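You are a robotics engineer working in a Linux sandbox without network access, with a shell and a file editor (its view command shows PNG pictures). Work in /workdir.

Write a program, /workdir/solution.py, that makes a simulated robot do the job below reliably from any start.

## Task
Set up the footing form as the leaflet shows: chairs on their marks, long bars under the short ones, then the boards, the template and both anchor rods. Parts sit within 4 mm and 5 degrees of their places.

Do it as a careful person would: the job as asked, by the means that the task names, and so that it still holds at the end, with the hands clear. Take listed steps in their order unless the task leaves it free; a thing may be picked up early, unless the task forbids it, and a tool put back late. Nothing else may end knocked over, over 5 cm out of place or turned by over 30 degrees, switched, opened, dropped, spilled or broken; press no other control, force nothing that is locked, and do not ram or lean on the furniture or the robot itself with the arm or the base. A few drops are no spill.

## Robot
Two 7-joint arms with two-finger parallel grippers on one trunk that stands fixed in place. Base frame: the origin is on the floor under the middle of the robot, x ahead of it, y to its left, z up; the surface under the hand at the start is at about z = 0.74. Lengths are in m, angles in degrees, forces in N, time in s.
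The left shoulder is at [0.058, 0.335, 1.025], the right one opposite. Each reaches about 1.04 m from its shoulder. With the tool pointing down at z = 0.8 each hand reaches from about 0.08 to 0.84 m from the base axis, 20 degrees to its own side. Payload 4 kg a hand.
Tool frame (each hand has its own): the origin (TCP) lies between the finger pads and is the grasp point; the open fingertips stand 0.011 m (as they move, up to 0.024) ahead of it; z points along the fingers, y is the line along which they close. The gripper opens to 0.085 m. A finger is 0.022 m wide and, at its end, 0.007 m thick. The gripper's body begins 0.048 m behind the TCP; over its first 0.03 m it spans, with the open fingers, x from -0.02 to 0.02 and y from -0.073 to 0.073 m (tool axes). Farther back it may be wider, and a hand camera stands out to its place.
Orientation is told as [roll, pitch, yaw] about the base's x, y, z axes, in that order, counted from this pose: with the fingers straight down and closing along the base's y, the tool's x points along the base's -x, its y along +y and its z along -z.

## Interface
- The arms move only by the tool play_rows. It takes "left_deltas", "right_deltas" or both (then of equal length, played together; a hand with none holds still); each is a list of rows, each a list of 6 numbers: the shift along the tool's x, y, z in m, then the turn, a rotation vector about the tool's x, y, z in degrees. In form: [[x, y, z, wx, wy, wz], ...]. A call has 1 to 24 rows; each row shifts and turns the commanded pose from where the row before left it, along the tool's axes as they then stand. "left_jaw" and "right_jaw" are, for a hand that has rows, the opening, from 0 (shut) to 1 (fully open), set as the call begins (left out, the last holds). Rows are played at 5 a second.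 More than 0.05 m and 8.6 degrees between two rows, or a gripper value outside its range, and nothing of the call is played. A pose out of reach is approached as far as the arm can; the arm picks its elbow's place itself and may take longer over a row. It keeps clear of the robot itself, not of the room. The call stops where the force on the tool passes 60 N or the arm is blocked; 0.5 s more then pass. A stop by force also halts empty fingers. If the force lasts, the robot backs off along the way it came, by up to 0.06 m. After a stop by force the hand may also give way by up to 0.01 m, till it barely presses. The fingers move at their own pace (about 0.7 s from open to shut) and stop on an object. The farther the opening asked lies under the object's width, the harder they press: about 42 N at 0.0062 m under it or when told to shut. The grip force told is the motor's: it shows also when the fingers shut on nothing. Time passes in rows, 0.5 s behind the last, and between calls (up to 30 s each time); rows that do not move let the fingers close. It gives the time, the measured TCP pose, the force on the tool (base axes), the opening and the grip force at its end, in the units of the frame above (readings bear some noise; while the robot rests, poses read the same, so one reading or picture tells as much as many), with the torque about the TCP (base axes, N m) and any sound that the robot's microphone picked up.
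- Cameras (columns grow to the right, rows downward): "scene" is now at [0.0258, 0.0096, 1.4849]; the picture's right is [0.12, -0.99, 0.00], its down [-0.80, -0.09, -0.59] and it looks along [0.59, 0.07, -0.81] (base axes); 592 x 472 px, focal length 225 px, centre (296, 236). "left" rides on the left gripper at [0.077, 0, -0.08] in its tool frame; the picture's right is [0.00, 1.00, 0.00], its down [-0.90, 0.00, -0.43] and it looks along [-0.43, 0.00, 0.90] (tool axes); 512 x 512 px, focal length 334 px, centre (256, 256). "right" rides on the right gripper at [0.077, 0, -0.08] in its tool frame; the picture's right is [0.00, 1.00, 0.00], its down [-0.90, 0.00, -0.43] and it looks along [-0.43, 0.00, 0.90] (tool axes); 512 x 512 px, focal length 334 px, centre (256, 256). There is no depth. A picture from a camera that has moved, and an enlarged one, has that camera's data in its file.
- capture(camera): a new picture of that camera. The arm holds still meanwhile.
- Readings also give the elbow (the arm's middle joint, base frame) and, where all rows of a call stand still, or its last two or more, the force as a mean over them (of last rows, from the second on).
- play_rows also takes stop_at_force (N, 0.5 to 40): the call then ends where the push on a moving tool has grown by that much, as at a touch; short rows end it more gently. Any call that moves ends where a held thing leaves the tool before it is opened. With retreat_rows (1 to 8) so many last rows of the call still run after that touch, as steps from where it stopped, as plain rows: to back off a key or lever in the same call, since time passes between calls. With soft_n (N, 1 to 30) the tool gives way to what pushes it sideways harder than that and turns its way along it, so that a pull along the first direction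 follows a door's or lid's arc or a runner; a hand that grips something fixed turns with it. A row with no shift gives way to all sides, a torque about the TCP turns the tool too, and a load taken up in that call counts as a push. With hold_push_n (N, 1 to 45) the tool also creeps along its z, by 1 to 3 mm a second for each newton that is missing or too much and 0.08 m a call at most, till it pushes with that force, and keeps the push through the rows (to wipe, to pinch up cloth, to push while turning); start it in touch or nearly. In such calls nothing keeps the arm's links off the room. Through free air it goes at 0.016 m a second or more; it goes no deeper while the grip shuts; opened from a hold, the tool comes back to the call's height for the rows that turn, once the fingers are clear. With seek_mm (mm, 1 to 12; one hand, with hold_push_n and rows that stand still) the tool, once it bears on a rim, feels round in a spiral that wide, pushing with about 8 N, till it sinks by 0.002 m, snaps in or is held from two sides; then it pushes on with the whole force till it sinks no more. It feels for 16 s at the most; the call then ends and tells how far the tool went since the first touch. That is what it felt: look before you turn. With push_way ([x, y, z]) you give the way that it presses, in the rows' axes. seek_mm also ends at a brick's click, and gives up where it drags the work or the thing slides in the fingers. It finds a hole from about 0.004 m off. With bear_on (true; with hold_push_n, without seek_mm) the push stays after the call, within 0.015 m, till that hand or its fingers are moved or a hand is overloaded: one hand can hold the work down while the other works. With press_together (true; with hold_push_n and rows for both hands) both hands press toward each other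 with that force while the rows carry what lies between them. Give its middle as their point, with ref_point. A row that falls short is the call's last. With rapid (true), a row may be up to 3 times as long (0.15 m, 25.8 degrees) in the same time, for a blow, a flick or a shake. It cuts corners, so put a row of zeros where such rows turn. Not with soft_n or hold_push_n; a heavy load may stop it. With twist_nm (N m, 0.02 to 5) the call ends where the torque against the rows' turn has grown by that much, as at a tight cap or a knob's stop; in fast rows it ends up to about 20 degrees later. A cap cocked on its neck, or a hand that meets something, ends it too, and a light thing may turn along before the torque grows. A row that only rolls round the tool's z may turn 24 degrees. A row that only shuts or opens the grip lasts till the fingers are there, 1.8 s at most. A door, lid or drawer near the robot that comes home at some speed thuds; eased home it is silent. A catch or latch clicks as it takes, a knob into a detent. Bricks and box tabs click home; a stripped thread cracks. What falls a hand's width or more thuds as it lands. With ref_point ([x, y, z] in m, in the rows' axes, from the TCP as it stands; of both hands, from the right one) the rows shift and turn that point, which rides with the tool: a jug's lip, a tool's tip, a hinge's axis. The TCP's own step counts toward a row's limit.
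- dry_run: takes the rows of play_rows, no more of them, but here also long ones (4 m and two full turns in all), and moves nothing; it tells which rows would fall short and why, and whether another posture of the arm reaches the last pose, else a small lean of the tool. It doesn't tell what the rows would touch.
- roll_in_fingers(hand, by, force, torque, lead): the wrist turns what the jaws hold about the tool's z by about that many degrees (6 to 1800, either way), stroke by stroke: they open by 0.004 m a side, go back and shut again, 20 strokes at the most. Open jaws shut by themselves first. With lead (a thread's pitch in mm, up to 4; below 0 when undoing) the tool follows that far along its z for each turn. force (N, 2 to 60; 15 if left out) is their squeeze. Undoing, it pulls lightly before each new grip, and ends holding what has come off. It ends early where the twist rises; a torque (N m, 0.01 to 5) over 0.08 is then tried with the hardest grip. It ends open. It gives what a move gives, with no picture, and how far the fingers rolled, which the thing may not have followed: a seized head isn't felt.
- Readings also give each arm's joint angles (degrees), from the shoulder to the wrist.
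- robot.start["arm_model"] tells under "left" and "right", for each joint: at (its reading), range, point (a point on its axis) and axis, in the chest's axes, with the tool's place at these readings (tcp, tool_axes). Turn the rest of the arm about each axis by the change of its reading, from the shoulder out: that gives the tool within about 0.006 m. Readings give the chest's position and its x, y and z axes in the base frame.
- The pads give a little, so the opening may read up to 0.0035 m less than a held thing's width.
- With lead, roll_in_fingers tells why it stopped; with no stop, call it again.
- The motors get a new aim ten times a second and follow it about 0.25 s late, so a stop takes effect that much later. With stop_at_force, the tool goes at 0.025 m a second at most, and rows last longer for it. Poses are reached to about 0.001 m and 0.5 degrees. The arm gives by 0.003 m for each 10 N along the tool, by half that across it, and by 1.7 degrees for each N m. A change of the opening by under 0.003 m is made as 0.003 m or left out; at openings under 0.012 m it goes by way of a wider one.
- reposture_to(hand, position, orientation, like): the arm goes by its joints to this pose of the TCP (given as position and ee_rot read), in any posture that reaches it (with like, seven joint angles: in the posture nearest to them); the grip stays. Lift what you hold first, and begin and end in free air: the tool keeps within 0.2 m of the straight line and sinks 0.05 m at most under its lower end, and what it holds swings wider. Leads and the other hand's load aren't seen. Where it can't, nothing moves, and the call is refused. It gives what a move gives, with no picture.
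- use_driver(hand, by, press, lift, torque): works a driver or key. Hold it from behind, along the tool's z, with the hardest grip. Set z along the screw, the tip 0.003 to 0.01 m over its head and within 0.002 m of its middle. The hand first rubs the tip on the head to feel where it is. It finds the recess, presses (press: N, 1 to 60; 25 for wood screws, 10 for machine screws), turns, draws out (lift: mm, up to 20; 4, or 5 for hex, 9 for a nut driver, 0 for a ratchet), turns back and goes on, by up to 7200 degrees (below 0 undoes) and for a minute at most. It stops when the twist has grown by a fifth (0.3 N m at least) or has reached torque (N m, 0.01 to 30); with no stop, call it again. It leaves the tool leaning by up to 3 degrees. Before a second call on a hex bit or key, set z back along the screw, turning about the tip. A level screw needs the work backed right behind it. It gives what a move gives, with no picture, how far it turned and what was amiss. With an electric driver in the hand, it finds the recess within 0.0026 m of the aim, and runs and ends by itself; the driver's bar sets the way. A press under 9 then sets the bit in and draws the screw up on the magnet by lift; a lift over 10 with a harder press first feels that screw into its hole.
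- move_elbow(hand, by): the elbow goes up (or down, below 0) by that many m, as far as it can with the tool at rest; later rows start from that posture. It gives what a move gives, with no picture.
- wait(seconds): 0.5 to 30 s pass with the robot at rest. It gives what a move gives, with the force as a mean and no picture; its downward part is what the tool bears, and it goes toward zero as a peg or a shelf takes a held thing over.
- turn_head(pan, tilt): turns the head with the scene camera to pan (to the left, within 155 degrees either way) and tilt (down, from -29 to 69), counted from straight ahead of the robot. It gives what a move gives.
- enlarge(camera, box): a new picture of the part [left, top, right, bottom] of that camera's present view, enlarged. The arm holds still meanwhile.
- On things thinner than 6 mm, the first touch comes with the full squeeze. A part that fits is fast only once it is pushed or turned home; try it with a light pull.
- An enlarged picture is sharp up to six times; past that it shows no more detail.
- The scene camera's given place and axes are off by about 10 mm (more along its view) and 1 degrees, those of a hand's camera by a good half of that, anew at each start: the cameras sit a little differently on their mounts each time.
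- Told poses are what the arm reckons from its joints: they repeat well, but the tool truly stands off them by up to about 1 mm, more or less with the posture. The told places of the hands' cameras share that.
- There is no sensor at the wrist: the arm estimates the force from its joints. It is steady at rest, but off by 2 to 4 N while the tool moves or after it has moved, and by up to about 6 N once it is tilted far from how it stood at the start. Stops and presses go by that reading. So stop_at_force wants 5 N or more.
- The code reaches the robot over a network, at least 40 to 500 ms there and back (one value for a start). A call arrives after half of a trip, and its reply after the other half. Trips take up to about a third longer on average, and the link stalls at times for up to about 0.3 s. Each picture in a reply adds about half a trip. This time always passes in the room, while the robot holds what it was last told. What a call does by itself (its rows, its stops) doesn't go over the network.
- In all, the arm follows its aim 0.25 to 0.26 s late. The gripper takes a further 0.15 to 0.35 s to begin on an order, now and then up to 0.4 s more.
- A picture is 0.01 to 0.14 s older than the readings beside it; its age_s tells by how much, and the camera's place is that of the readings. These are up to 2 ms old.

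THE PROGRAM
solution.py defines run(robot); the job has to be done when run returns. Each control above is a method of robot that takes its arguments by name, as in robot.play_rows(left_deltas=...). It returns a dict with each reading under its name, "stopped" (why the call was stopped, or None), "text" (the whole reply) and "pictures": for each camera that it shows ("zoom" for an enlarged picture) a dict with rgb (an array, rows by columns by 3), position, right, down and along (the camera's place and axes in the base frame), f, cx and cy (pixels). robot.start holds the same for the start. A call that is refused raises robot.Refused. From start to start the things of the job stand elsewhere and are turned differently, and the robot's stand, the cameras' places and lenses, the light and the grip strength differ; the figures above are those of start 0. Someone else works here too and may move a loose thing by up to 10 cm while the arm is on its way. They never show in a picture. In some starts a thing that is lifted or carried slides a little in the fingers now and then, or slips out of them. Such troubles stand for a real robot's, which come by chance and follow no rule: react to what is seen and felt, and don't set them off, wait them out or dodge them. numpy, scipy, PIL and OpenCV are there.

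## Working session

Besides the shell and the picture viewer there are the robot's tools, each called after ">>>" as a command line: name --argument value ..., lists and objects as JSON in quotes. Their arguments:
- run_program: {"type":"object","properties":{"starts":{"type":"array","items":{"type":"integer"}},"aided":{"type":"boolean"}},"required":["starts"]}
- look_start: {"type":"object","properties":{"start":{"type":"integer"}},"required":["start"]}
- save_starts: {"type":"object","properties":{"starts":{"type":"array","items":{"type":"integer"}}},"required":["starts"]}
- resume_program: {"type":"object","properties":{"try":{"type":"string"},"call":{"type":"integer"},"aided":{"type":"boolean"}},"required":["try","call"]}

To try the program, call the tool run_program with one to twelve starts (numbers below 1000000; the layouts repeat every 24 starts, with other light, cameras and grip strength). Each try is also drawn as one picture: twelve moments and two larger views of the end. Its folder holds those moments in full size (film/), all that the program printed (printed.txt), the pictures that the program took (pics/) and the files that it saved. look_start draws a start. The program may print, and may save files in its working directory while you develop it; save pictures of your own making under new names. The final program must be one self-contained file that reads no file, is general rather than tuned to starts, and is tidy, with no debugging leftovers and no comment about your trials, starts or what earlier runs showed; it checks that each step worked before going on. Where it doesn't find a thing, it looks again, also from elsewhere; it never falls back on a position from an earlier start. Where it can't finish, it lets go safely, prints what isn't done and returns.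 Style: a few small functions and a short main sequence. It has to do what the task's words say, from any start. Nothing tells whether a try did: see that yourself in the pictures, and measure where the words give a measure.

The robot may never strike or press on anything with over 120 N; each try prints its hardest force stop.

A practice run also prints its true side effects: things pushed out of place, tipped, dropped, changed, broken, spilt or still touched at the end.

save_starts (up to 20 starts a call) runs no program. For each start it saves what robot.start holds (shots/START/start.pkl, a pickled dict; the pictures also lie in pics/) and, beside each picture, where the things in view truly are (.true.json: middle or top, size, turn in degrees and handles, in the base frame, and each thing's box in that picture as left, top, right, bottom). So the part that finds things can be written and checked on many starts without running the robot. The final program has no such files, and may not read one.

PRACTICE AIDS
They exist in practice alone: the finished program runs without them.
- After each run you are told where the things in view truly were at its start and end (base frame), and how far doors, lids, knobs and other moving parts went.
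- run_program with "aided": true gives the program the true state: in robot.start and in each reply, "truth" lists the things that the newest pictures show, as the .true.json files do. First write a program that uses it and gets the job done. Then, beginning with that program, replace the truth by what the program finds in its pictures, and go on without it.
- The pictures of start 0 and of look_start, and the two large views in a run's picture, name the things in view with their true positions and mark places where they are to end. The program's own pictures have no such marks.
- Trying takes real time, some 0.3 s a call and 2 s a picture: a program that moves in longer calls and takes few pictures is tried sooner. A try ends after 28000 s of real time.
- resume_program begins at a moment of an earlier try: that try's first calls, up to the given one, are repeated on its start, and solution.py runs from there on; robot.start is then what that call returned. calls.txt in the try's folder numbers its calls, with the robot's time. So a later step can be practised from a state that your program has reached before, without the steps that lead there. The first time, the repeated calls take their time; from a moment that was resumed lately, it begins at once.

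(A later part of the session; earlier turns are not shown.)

View /tmp/m.jpg

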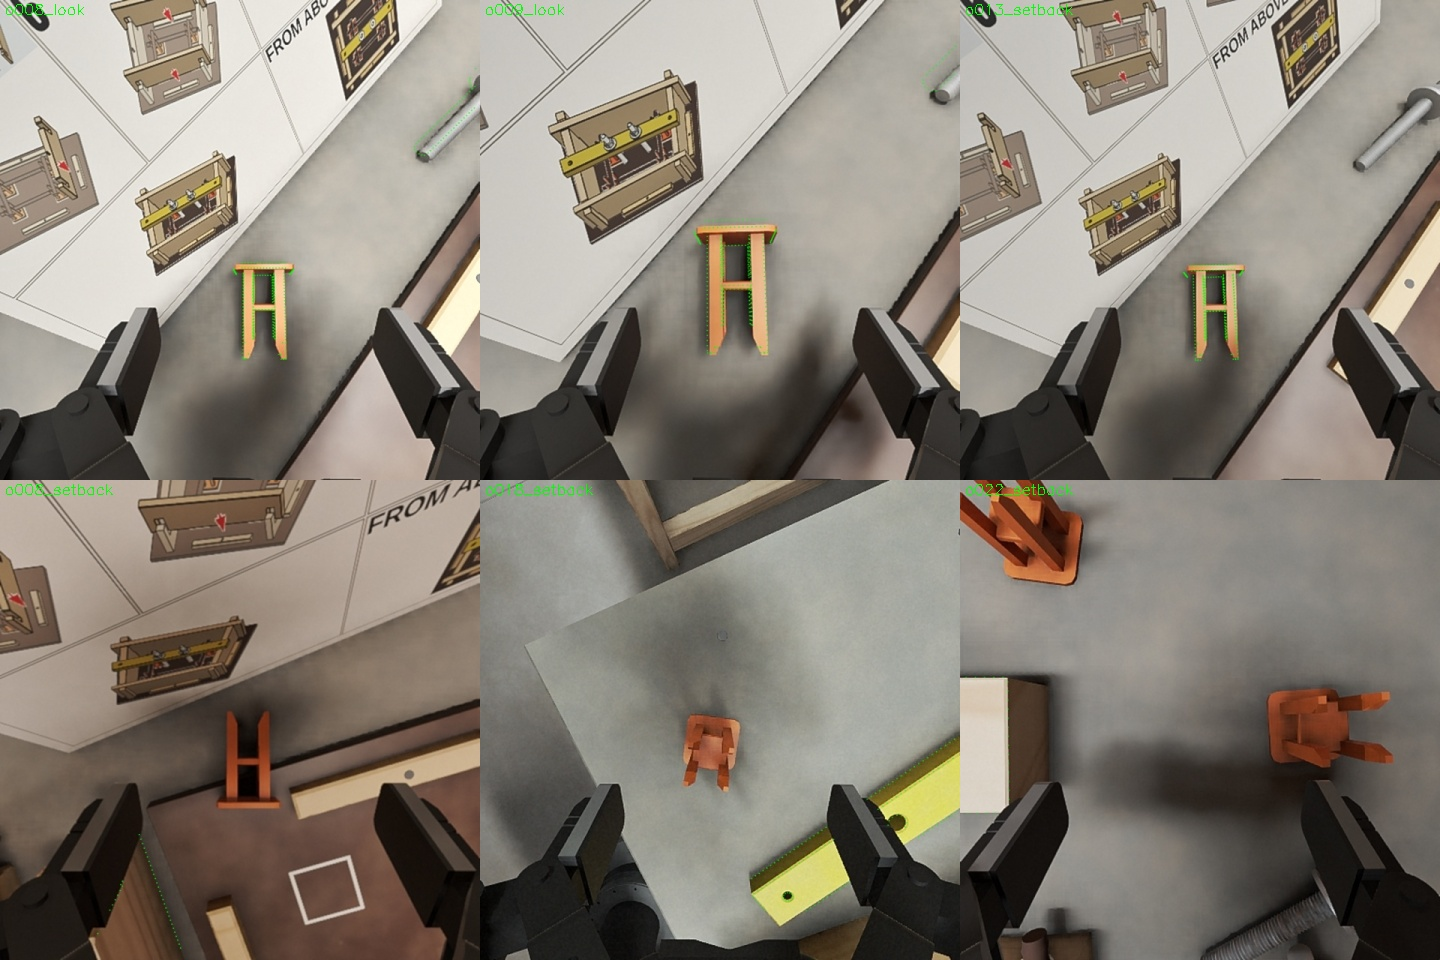

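```bash
cd /workdir; wc -l src/*.py; cat dev/build.sh; cat src/a_geo.py src/b_view.py
```

```text
   442 src/a_geo.py
   181 src/b_view.py
   176 src/c_arm.py
   440 src/d_find.py
   210 src/e_cell.py
   220 src/f_plan.py
   508 src/g_work.py
  2177 total
#!/bin/sh
cd /workdir && cat src/*.py "$@" > solution.py && python3 -m pyflakes solution.py 2>/dev/null; python3 -c "import ast;ast.parse(open('/workdir/solution.py').read())"
"""Sets up the footing form: chairs, long bars, short bars, boards, template, anchor rods.

Parts are found by colour and shape, then measured by fitting their edge models to the
pictures. All poses are 4x4 matrices in the base frame; lengths in m, angles in radians.
"""
from collections import Counter, namedtuple
from contextlib import contextmanager, suppress
from functools import cached_property, lru_cache
from itertools import product

import cv2
import numpy as np
from numpy.linalg import inv, norm
from scipy.linalg import block_diag
from scipy.ndimage import gaussian_filter1d
from scipy.optimize import least_squares
from scipy.spatial.transform import Rotation

DEG = np.pi / 180
TABLE = 0.74


# ---------------------------------------------------------------- geometry

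def frame(shift=(0, 0, 0), turn=(0, 0, 0)):
    pose = np.eye(4)
    pose[:3, :3] = cv2.Rodrigues(np.array(turn, float))[0]
    pose[:3, 3] = shift
    return pose


def flat(x, y, z, yaw=0.0):
    return frame((x, y, z), (0, 0, yaw))


def nudge(six):
    return frame(six[:3], six[3:6])


def raised(pose, height):
    return frame((0, 0, height)) @ pose


def apply(pose, points):
    return np.asarray(points) @ pose[:3, :3].T + pose[:3, 3]


def turn_of(pose):
    return Rotation.from_matrix(pose[:3, :3]).as_rotvec()


def yaw_of(pose):
    return np.arctan2(pose[1, 0] - pose[0, 1], pose[0, 0] + pose[1, 1])


def wrap(angle):
    return (angle + np.pi) % (2 * np.pi) - np.pi


def unit(vectors):
    return vectors / np.maximum(norm(vectors, axis=-1, keepdims=True), 1e-12)


def ramp(values, low, high):
    return np.clip((values - low) / (high - low), 0, 1)


def gap(a, b):
    """Distance and angle between two poses."""
    return norm(a[:3, 3] - b[:3, 3]), norm(turn_of(inv(a) @ b))


def part_way(a, b, share):
    step = inv(a) @ b
    return a @ frame(share * step[:3, 3], share * turn_of(step))


def tool_pose(point, heading, lean=(0, 0)):
    """Fingers down, camera toward the heading, then the fingers swung toward the lean."""
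    return frame(point, (lean[1], -lean[0], 0)) @ flat(0, 0, 0, heading) @ np.diag([1., -1, -1, 1])


def heading_and_lean(tools):
    x, z = tools[..., :3, 0], tools[..., :3, 2]
    ahead = x[..., :2] + z[..., :2] * x[..., 2:] / (1.000001 - z[..., 2:])
    return np.arctan2(ahead[..., 1], ahead[..., 0]), unit(z[..., :2]) * np.arccos(np.clip(-z[..., 2:], -1, 1))


# ---------------------------------------------------------------- shapes

class Shape:
    """Boxes and cylinders (along x) that hide and obstruct, and edges to match in pictures.

    An edge sample is a row: point, tangent, and the side that is brighter (zero if unknown).
    """

    def __init__(self, spacing=0.004, vagueness=0.0004):
        self.spacing, self.vagueness, self.boxes, self.cylinders = spacing, vagueness, [], []
        self.edges = np.zeros((0, 9))

    def box(self, x, y, z):
        self.boxes.append(np.sort([x, y, z]).T)

    def cylinder(self, start, end, radius):
        self.cylinders.append((start, end, radius))
        self.box((start, end), (-radius, radius), (-radius, radius))

    def line(self, a, b, bright=(0, 0, 0)):
        a, b = np.array(a, float), np.array(b, float)
        count = max(1, round(norm(b - a) / self.spacing))
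        rows = [np.r_[a + (b - a) * (i + 0.5) / count, unit(b - a), bright] for i in range(count)]
        self.edges = np.vstack([self.edges, rows])

    def outline(self, x, y, z, inside=0, corner=0.0):
        """A level rectangle; inside is 1 where it is brighter than its surroundings, -1 where darker."""
        (x0, x1), (y0, y1) = sorted(x), sorted(y)
        for side, sign in ((y0, inside), (y1, -inside)):
            self.line((x0 + corner, side, z), (x1 - corner, side, z), (0, sign, 0))
        for side, sign in ((x0, inside), (x1, -inside)):
            self.line((side, y0 + corner, z), (side, y1 - corner, z), (sign, 0, 0))

    def uprights(self, xs, ys, z):
        for x, y in product(xs, ys):
            self.line((x, y, z[0]), (x, y, z[1]))

    def hole(self, x, z, radius):
        for angle in np.arange(12) * np.pi / 6:
            out = np.array([np.cos(angle), np.sin(angle), 0])
            self.edges = np.vstack([self.edges, np.r_[(x, 0, z) + radius * out, -out[1], out[0], 0, out]])

    def samples(self, eye):
        """The edges, with the outlines that the cylinders show to an eye in the shape's frame."""
        rows = [self.edges]
        toward = np.r_[0, unit(eye[1:])]
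        across = np.cross((1, 0, 0), toward)
        for start, end, radius in self.cylinders:
            count = max(1, round((end - start) / self.spacing))
            along = np.outer(start + (end - start) * (np.arange(count) + 0.5) / count, (1, 0, 0))
            cosine = min(radius / max(norm(eye[1:]), 1e-6), 1)
            for sign in (-1, 1):
                out = cosine * toward + sign * np.sqrt(1 - cosine ** 2) * across
                rows.append(np.c_[along + radius * out, np.tile(np.r_[1, 0, 0, out], (count, 1))])
            for x, sign in ((start, -1), (end, 1)):
                facing = np.sign(eye[0] - x) == sign
                angles = np.linspace(-1.1, 1.1, int(radius / 0.0009)) + np.pi * facing
                out = np.outer(np.cos(angles), toward) + np.outer(np.sin(angles), across)
                rows.append(np.c_[(x, 0, 0) + radius * out, np.cross((1, 0, 0), out),
                                  np.tile((sign, 0, 0), (len(out), 1))])
        return np.vstack(rows)

    @cached_property
    def corners(self):
        return np.array([corner for low, high in self.boxes for corner in product(*zip(low, high))])

    @cached_property
    def bounds(self):
        return np.array([self.corners.min(0), self.corners.max(0)])

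    @cached_property
    def middle(self):
        return self.bounds.mean(0)

    @cached_property
    def size(self):
        return self.bounds[1] - self.bounds[0]

    @cached_property
    def core(self):
        """Points spread through the inside of the boxes."""
        points = []
        for low, high in self.boxes:
            counts = np.ceil((high - low) / max(2.5 * self.spacing, 0.0075)).astype(int)
            axes = [a + (b - a) * (np.arange(n) + 0.5) / n for a, b, n in zip(low, high, counts)]
            points.append(np.stack(np.meshgrid(*axes), -1).reshape(-1, 3))
        return np.vstack(points)

    @cached_property
    def skin(self):
        """Points on the surface, closer on the thin pieces."""
        points = []
        for low, high in self.boxes:
            spacing = np.clip((high - low).min() / 3, 0.003, 0.012)
            axes = [np.linspace(a, b, int(np.ceil((b - a) / spacing)) + 1) for a, b in zip(low, high)]
            grid = np.stack(np.meshgrid(*axes), -1).reshape(-1, 3)
            points.append(grid[((grid == low) | (grid == high)).any(1)])
            if self.cylinders:
                points[-1][:, 1:] *= high[1] / np.maximum(norm(points[-1][:, 1:], axis=1, keepdims=True), high[1])
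        return np.vstack(points)


def both(half):
    return -half, half


THICK, HIGH, NOTCH, NOTCH_DEPTH, TAB = 0.019, 0.0889, 0.0206, 0.045, 0.0196
MARK_X, MARK_Y = 0.075, 0.05
WALL_X, WALL_Y = 0.1365, 0.1111
PLATE, SEAT, CHAIR_HIGH, POSTS, PIN = 0.012, 0.0297, 0.06, 0.027, 0.016
BAR, GROOVE = 0.0127, 0.0127
ROD_HOLE, ROD_BELOW, NUT_TOP, ROD_TOP, WASHER = 0.035, 0.08, 0.014, 0.035, 0.016


def casting_shape():
    shape = Shape(0.007, 0.00015)
    shape.box(both(0.1845), both(0.157), (-PLATE, 0))
    shape.outline(both(0.1843), both(0.157), -0.0005)
    for x, y in product(both(MARK_X), both(MARK_Y)):
        for half, inside in ((0.0245, 1), (0.0215, -1)):
            shape.outline((x - half, x + half), (y - half, y + half), 0, inside, 0.003)
    for sign in (-1, 1):
        for x, y in (((sign * 0.147, sign * 0.166), both(0.07)), (both(0.08), (sign * 0.1215, sign * 0.1405))):
            shape.box(x, y, (0, 0.0117))
            shape.outline(x, y, 0.0117, 1)
    return shape


def chair_shape():
    shape = Shape(0.002)
    shape.box(both(0.02), both(0.02), (0, 0.0035))
    shape.outline(both(0.02), both(0.02), 0.0035, corner=0.005)
    shape.outline(both(0.02), both(0.02), 0, corner=0.005)
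    shape.box(both(0.0115), both(0.0115), (SEAT - 0.004, SEAT))
    shape.outline(both(0.0115), both(0.0115), SEAT, corner=0.005)
    for sx, sy in product((-1, 1), repeat=2):
        x, y = (sx * 0.007, sx * 0.0135), (sy * 0.007, sy * 0.0135)
        tip_x, tip_y = (sx * 0.0105, sx * 0.0135), (sy * 0.0105, sy * 0.0135)
        shape.box(x, y, (0.0035, 0.05))
        shape.box(tip_x, tip_y, (0.05, CHAIR_HIGH))
        shape.uprights(x, y, (0.005, 0.049))
        shape.uprights(x[1:], y[1:], (0.049, CHAIR_HIGH))
        shape.outline(tip_x, tip_y, CHAIR_HIGH)
    return shape


def bar_shape(length):
    shape = Shape()
    shape.cylinder(-length / 2, length / 2, BAR / 2 - 0.0004)
    return shape


def board_shape(notch_at, open_above):
    """A board on its edge, with a notch near each end; those with notches above carry a pin."""
    shape, y, top = Shape(), both(THICK / 2), HIGH - 0.0007
    inner, outer, end = notch_at - NOTCH / 2, notch_at + NOTCH / 2, notch_at + NOTCH / 2 + TAB
    floor = HIGH - NOTCH_DEPTH if open_above else NOTCH_DEPTH
    body, toothed = ((0, floor), (floor, top)) if open_above else ((floor, top), (0, floor))
    teeth = [(-end, -outer), both(inner), (outer, end)]
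    shape.box(both(end), y, body)
    for x in teeth:
        shape.box(x, y, toothed)
    for x in teeth if open_above else [both(end)]:
        shape.outline(x, y, top, 1)
    for x in [both(end)] if open_above else teeth:
        shape.outline(x, y, 0.0003)
    for x in ((-outer, -inner), (inner, outer)):
        shape.outline(x, y, floor)
        shape.uprights(x, y, toothed)
    shape.uprights(both(end), y, (0, top))
    if open_above:
        shape.box(both(0.003), both(0.003), (top, HIGH + PIN))
    return shape


def template_shape():
    shape = Shape()
    shape.box(both(0.158), both(0.019), (0, THICK - 0.0007))
    for z in (0.0007, THICK - 0.0007):
        shape.outline(both(0.158), both(0.019), z)
    for sign, (x, radius) in product((-1, 1), ((ROD_HOLE, 0.0069), (WALL_X, 0.00365))):
        shape.hole(sign * x, THICK - 0.0009, radius)
    return shape


def rod_shape():
    """Along x from the tip to the top, with the origin under the washer."""
    shape = Shape(0.003)
    for start, end, radius in ((-ROD_BELOW, 0, 0.006), (0, 0.003, WASHER), (0.003, NUT_TOP, 0.0103),
                               (NUT_TOP, ROD_TOP, 0.006)):
        shape.cylinder(start, end, radius)
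    return shape


def block_shape():
    shape = Shape()
    shape.box(both(0.065), both(0.03), (0, 0.0395))
    shape.outline(both(0.065), both(0.03), 0.0395, 1)
    for x in both(0.03):
        shape.hole(x, 0.04, 0.0072)
    return shape


def rest_shape():
    shape = Shape()
    for sign in (-1, 1):
        beam, rail = (sign * 0.048, sign * 0.067), (sign * 0.069, sign * 0.083)
        shape.box(both(0.085), beam, (0, GROOVE))
        shape.box(rail, both(0.048), (0, 0.01))
        shape.outline(rail, both(0.048), 0.01, 1)
        for x in ((-0.085, -0.074), (-0.052, -0.032), (-0.01, 0.01), (0.032, 0.052), (0.074, 0.085)):
            shape.box(x, beam, (GROOVE, 0.022))
            shape.outline(x, beam, 0.022, 1)
    return shape


def leaflet_shape():
    """Behind its lower edge, which runs along y."""
    shape = Shape()
    for step in range(6):
        shape.box((0.028 * step if step else -0.012, 0.2), both(0.212), (0, 0.045 * (step + 1)))
    return shape


def fingertip_reach(opening):
    return np.sqrt(0.0572 ** 2 - (opening / 2 - 0.0055) ** 2) - 0.0329


@lru_cache(None)
def gripper_shape(opening):
    shape, half, tip = Shape(), opening / 2, fingertip_reach(opening)
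    for sign in (-1, 1):
        for x, inner, outer, near, far in ((0.011, 0, 0.007, 0.012, 0), (0.011, 0, 0.010, 0.024, 0.012),
                                           (0.011, 0, 0.014, 0.038, 0.024), (0.0195, 0.002, 0.032, 0.072, 0.038)):
            shape.box(both(x), (sign * (half + inner), sign * (half + outer)), (tip - near, tip - far))
    shape.box(both(0.02), both(0.073), (-0.1, -0.048))
    shape.box(both(0.04), both(0.045), (-0.15, -0.075))
    shape.box(both(0.047), both(0.047), (-0.36, -0.15))
    shape.box((0.047, 0.08), both(0.047), (-0.2, -0.14))
    shape.box((0.058, 0.106), both(0.02), (-0.12, -0.074))
    return shape


def fingertips_shape():
    """The outline that the open pads show to the hand's camera."""
    shape, tip = Shape(0.0015, 0), fingertip_reach(0.085)
    shape.box(both(0.001), both(0.001), (0, 0.001))
    for sign in (-1, 1):
        inner = sign * 0.0425
        shape.line((0.009, inner, tip), (-0.009, inner, tip), (0, -sign, 0))
        shape.line((-0.011, inner, tip - 0.003), (-0.011, inner, tip - 0.034), (0, -sign, 0))
        shape.line((0.011, inner, tip), (0.011, inner + sign * 0.006, tip))
    return shape


ROUND = ("long bar", "short bar", "rod")
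SHAPES = {
    "casting board": casting_shape(), "chair": chair_shape(),
    "long bar": bar_shape(0.21), "short bar": bar_shape(0.16),
    "short board": board_shape(WALL_Y, True), "long board": board_shape(WALL_X, False),
    "template": template_shape(), "rod": rod_shape(),
    "rod block": block_shape(), "bar rest": rest_shape(), "leaflet": leaflet_shape(),
    "fingertips": fingertips_shape(),
}


def crossing(boxes, eye, rays):
    """How far along each ray it enters and leaves each box."""
    a, b = (boxes[:, 0] - eye) / rays, (boxes[:, 1] - eye) / rays
    return np.minimum(a, b).max(2), np.maximum(a, b).min(2)


class Thing:
    """A shape at a pose. A fitted thing also tells what share of how many edge samples were met."""

    def __init__(self, kind, pose, shape=None):
        self.kind, self.pose, self.shape = kind, pose, shape or SHAPES[kind]
        self.share, self.count = 0.0, 0

    @property
    def at(self):
        return self.pose[:3, 3]

    @property
    def corners(self):
        return apply(self.pose, self.shape.corners)

    @property
    def extent(self):
        """The lowest and highest corner of a box around it, in the base's axes."""
        return self.middle + np.outer((-0.5, 0.5), abs(self.pose[:3, :3]) @ self.shape.size)

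    @property
    def middle(self):
        return apply(self.pose, self.shape.middle)

    @property
    def fallen(self):
        return self.kind not in ROUND and self.pose[2, 2] < 0.7

    @property
    def confirmed(self):
        return self.share > 0.55 and self.count > 40

    @property
    def refuted(self):
        return self.share < 0.38 and self.count > 70

    def moved(self, pose):
        return Thing(self.kind, pose, self.shape)

    def stray(self, other):
        """How far the corners of the same thing in another pose are from these, at most."""
        return norm(other.corners - self.corners, axis=1).max()

    def adopt(self, fit):
        """Takes on a new measurement; one that differs by no more than its noise counts half."""
        self.pose = part_way(self.pose, fit.pose, 0.5) if self.stray(fit) < 0.002 else fit.pose

    def distance(self, points, limit=np.inf):
        """Of each point from the thing, up to the limit; below zero inside."""
        (low, high), boxes = self.shape.bounds, np.array(self.shape.boxes)
        local, distances = apply(inv(self.pose), points), np.full(len(points), limit)
        if self.shape.cylinders:
            local[:, 1], local[:, 2] = norm(local[:, 1:], axis=1), 0
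        near = ((local > low - limit) & (local < high + limit)).all(1)
        out = np.maximum(boxes[:, 0] - local[near, None], local[near, None] - boxes[:, 1])
        distances[near] = (norm(np.maximum(out, 0), axis=2) + np.minimum(out.max(2), 0)).min(1)
        return np.minimum(distances, limit)

    def spans(self, points):
        """Which points lie over or under a level thing."""
        return (abs(apply(inv(self.pose), points)[..., :2]) < self.shape.bounds[1, :2] - 0.003).all(-1)

    def hides(self, points, eye):
        """Which points lie behind the thing, seen from the eye."""
        back = inv(self.pose)
        eye = apply(back, eye)
        rays = (apply(back, points) - eye)[:, None] + 1e-9
        enter, leave = crossing(self.shape.bounds[None], eye, rays)
        hidden = ((enter < leave) & (enter < 1) & (leave > 0))[:, 0]
        if not hidden.any():
            return hidden
        rays = rays[hidden]
        enter, leave = crossing(np.array(self.shape.boxes) + [[0.0004], [-0.0004]], eye, rays)
        if self.shape.cylinders:
            radii = np.array([cylinder[2] for cylinder in self.shape.cylinders]) - 0.0004
            square = (rays[..., 1:] ** 2).sum(2)
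            middle = -(rays[..., 1:] @ eye[1:]) / square
            spread = middle ** 2 - (eye[1:] @ eye[1:] - radii ** 2) / square
            half = np.where(spread > 0, np.sqrt(abs(spread)), -1)
            enter, leave = np.maximum(enter, middle - half), np.minimum(leave, middle + half)
        hidden[hidden] = ((enter < leave) & (enter < 1) & (enter > 0)).any(1)
        return hidden


# ---------------------------------------------------------------- pictures and edge fitting

class View:
    """A picture, the pose of its camera, and the parts of the robot that may be in the way."""

    def __init__(self, picture, pose, blockers=(), tint=0.0):
        self.rgb, self.tint, self.cues = np.uint8(picture["rgb"]), tint, {}
        self.focal, self.centre = picture["f"], np.array([picture["cx"], picture["cy"]]) - 0.5
        self.pose, self.blockers = pose, blockers

    @property
    def eye(self):
        return self.pose[:3, 3]

    @property
    def glare(self):
        """Where orange is so brightly lit that it has lost most of its red."""
        red, green, blue = np.moveaxis(np.log(self.rgb + 4.0) - self.tint, 2, 0)
        return ramp(self.rgb[..., 0] / 255, 0.725, 0.805) * ramp(red - green, 0.12, 0.18) * ramp(green - blue, 0.22, 0.3)

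    @cached_property
    def redness(self):
        """A picture in which only the chairs stand out, whatever light falls on them."""
        rgb = self.rgb / np.exp(self.tint)
        return np.float32(np.maximum(300 * (rgb[..., 0] - rgb[..., 1]) / (rgb.sum(2) + 25), 25 + 45 * self.glare))

    def pixels(self, seen):
        """Of points in the camera's frame."""
        return seen[..., :2] / np.maximum(seen[..., 2:], 1e-3) * self.focal + self.centre

    def project(self, points):
        return self.pixels(apply(inv(self.pose), points))

    def shows(self, pixels, margin=3):
        return ((pixels > margin) & (pixels < np.array(self.rgb.shape[1::-1]) - 1 - margin)).all(-1)

    def sees(self, points, things=()):
        clear = self.shows(self.project(points))
        for thing in [*self.blockers, *things]:
            clear[clear] = ~thing.hides(points[clear], self.eye)
        return clear

    def free(self, things, level):
        """A mask of the pixels in which nothing known stands over that level."""
        mask = np.zeros(self.rgb.shape[:2], np.float32)
        mask[2:-2, 2:-2] = 1
        for thing in [*self.blockers, *things]:
            for corners in thing.corners.reshape(-1, 8, 3):
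                seen = apply(inv(self.pose), np.maximum(corners, (-np.inf, -np.inf, level)))
                if corners[:, 2].max() > level and seen[:, 2].min() > 0.01:
                    cv2.fillConvexPoly(mask, cv2.convexHull(np.int32(self.pixels(seen).round())), 0)
        return mask


def told_pose(picture):
    axes = Rotation.from_matrix(np.c_[picture["right"], picture["down"], picture["along"]])
    return frame(picture["position"], axes.as_rotvec())


def lookup(image, pixels):
    columns, rows = np.float32(pixels[..., 0]), np.float32(pixels[..., 1])
    return np.float32(cv2.remap(image, columns, rows, cv2.INTER_LINEAR, borderMode=cv2.BORDER_REPLICATE))


class Trace:
    """The edge samples of a thing that a view shows, and the picture's edges next to them."""

    def __init__(self, view, thing, others):
        eye = apply(inv(thing.pose), view.eye)
        samples = thing.shape.samples(eye)
        rays = samples[:, :3] - eye
        across = np.cross(unit(rays), samples[:, 3:6])
        apart = norm(across, axis=1) * thing.shape.spacing * view.focal / norm(rays, axis=1)
        keep = np.diff(np.cumsum(np.minimum(apart / 2, 1)) // 1, prepend=0) > 0
        self.view, self.image, self.vagueness = view, view.rgb, thing.shape.vagueness
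        self.sided = thing.kind == "chair" or not (thing.kind == "rod" or thing.fallen)
        if thing.kind == "chair":
            beyond = [apply(thing.pose, eye + 2 * (rays + side * unit(across))) for side in both(0.001)]
            left, right = (thing.hides(points, view.eye) for points in beyond)
            samples[:, 6:], keep, self.image = unit(across) * (right - 0.5)[:, None], keep & (left != right), view.redness
        self.samples = samples[keep][view.sees(apply(thing.pose, samples[keep, :3]), [thing, *others])]
        self.points, self.met = self.samples[:, :3], np.zeros(len(self.samples), bool)

    def search(self, seen_pose, width):
        """Looks across each sample for the strongest few edges within about that distance."""
        def pixels(offsets):
            return self.view.pixels(apply(seen_pose, self.points + 1e-4 * offsets))
        scale = self.view.focal / apply(seen_pose, self.points)[:, 2]
        self.width, self.slack = np.clip(round(width * np.median(scale)), 3, 45), np.maximum(0.00035 * scale, 0.7)
        self.origin = pixels(0)
        tangent = unit(pixels(self.samples[:, 3:6]) - self.origin)
        self.normal = tangent[:, ::-1] * (1, -1)
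        side = np.sign(((pixels(self.samples[:, 6:]) - self.origin) * self.normal).sum(1))
        self.swell, polarity = side * np.hypot(0.4, self.vagueness * scale), (side * self.sided)[:, None]
        steps = np.arange(-self.width - 3, self.width + 3.1, 0.5)
        across = self.origin[:, None] + steps[:, None] * self.normal[:, None]
        colours = sum(lookup(self.image, across + k * tangent[:, None]) for k in (-2, -1, 0, 1, 2)) / 5
        slope = 2 * gaussian_filter1d(np.atleast_3d(colours), 1.5, axis=1, order=1)
        strength = np.where(polarity, polarity * slope.mean(2), norm(slope, axis=2) / 1.73)
        left, middle, right = strength[:, 4:-6], strength[:, 5:-5], strength[:, 6:-4]
        peaks = np.where((middle > left) & (middle >= right), middle, 0)
        fine = steps[5:-5] + 0.25 * (left - right) / np.minimum(left - 2 * middle + right, -1e-6)
        best = np.argsort(-peaks, axis=1)[:, :4]
        peaks = np.take_along_axis(peaks, best, 1)
        self.found = np.take_along_axis(fine, best, 1)
        self.weight = np.clip((peaks - 1.5) / 5, 0, 1) * np.clip(peaks / (0.5 * peaks[:, :1] + 1e-6), 0, 1)

    def offsets(self, seen_pose):
        return ((self.view.pixels(apply(seen_pose, self.points)) - self.origin) * self.normal).sum(1)

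    def pull(self, offsets, narrowing):
        """How far each sample lies from its likely edge, and the weight of that."""
        spread = np.maximum(self.width / narrowing, self.slack)
        misses = self.found - offsets[:, None]
        likely = self.weight * np.exp(-0.5 * (misses / spread[:, None]) ** 2)
        total = likely.sum(1)
        miss, sure = (likely * misses).sum(1) / (total + 1e-9), total / (total + 0.2)
        self.met = (sure > 0.4) & (abs(miss) < 1.7 * self.slack)
        return miss, sure / np.maximum(spread, 1) ** 2


def align(pairs, arrange, sigma, widths):
    """Finds the parameters, each with its prior spread, that lay the models on the pictures' edges.

    pairs holds (view, thing, other things); arrange gives, for each pair, the thing's pose in the
    camera's frame. The bright parts of each pair may also look a little swollen or shrunk.
    Returns the parameters and the last trace of each pair.
    """
    sigma = np.array(sigma, float)
    values = np.zeros(len(sigma))
    for width in widths:
        poses = arrange(values)
        traces = [Trace(view, thing.moved(view.pose @ pose), others) for (view, thing, others), pose in zip(pairs, poses)]
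        live = [(i, trace) for i, trace in enumerate(traces) if len(trace.points)]
        if not live:
            break
        for i, trace in live:
            trace.search(poses[i], width)

        def offsets(parameters):
            moved = arrange(parameters)
            return np.concatenate([trace.offsets(moved[i]) for i, trace in live])

        slopes = np.stack([offsets(values + step) / 1e-5 for step in 1e-5 * np.eye(len(sigma))], 1)
        slopes = np.hstack([slopes, block_diag(*[trace.swell[:, None] for _, trace in live])])
        begun, firmness = np.r_[values, np.zeros(len(live))], np.r_[sigma ** -2, np.ones(len(live))]
        cuts, change = np.cumsum([len(trace.points) for _, trace in live])[:-1], np.zeros(len(begun))
        for narrowing in np.geomspace(2, 6, 8):
            now = np.split(slopes @ change, cuts)
            misses, weights = np.hstack([trace.pull(part, narrowing) for (_, trace), part in zip(live, now)])
            normal = slopes.T @ (weights[:, None] * slopes) + np.diag(firmness)
            change += np.linalg.solve(normal, slopes.T @ (weights * misses) - firmness * (begun + change))
        values = values + change[:len(sigma)]
    return values, traces


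def refine(thing, views, others, sigma, anchors=(), pivot=None, widths=(0.008, 0.003)):
    """The thing fitted to the views. It may move as sigma says, in the pivot's axes or its own.

    Each view may be a little off; the anchors, things whose poses are known, set it right.
    """
    pivot, centre = thing.pose if pivot is None else pivot, frame(thing.middle)
    held, backs = inv(pivot) @ thing.pose, [inv(view.pose) @ centre for view in views]
    pairs = [(view, thing, others) for view in views]
    pairs += [(view, anchor, [thing, *others]) for anchor in anchors for view in views]

    def arrange(values):
        cameras = [back @ nudge(six) @ frame(-thing.middle) for back, six in zip(backs, values[6:].reshape(-1, 6))]
        poses = [pivot @ nudge(values) @ held] + [anchor.pose for anchor in anchors]
        return [camera @ pose for pose in poses for camera in cameras]

    jitter = [0.001] * 3 + [0.002] * 3 if anchors else [0.0005, 0.0005, 0.001] + [0.0005] * 3
    values, traces = align(pairs, arrange, [*sigma, *jitter * len(views)], widths)
    fitted = thing.moved(pivot @ nudge(values) @ held)
    met = np.concatenate([trace.met for trace in traces[:len(views)]])
    lengthwise = np.concatenate([abs(trace.samples[:, 3]) > 0.7 for trace in traces[:len(views)]])
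    shares = [met[group].mean() for group in (lengthwise, ~lengthwise) if group.sum() >= 5]
    fitted.share, fitted.count = np.mean(shares or 0), len(met)
    return fitted
```

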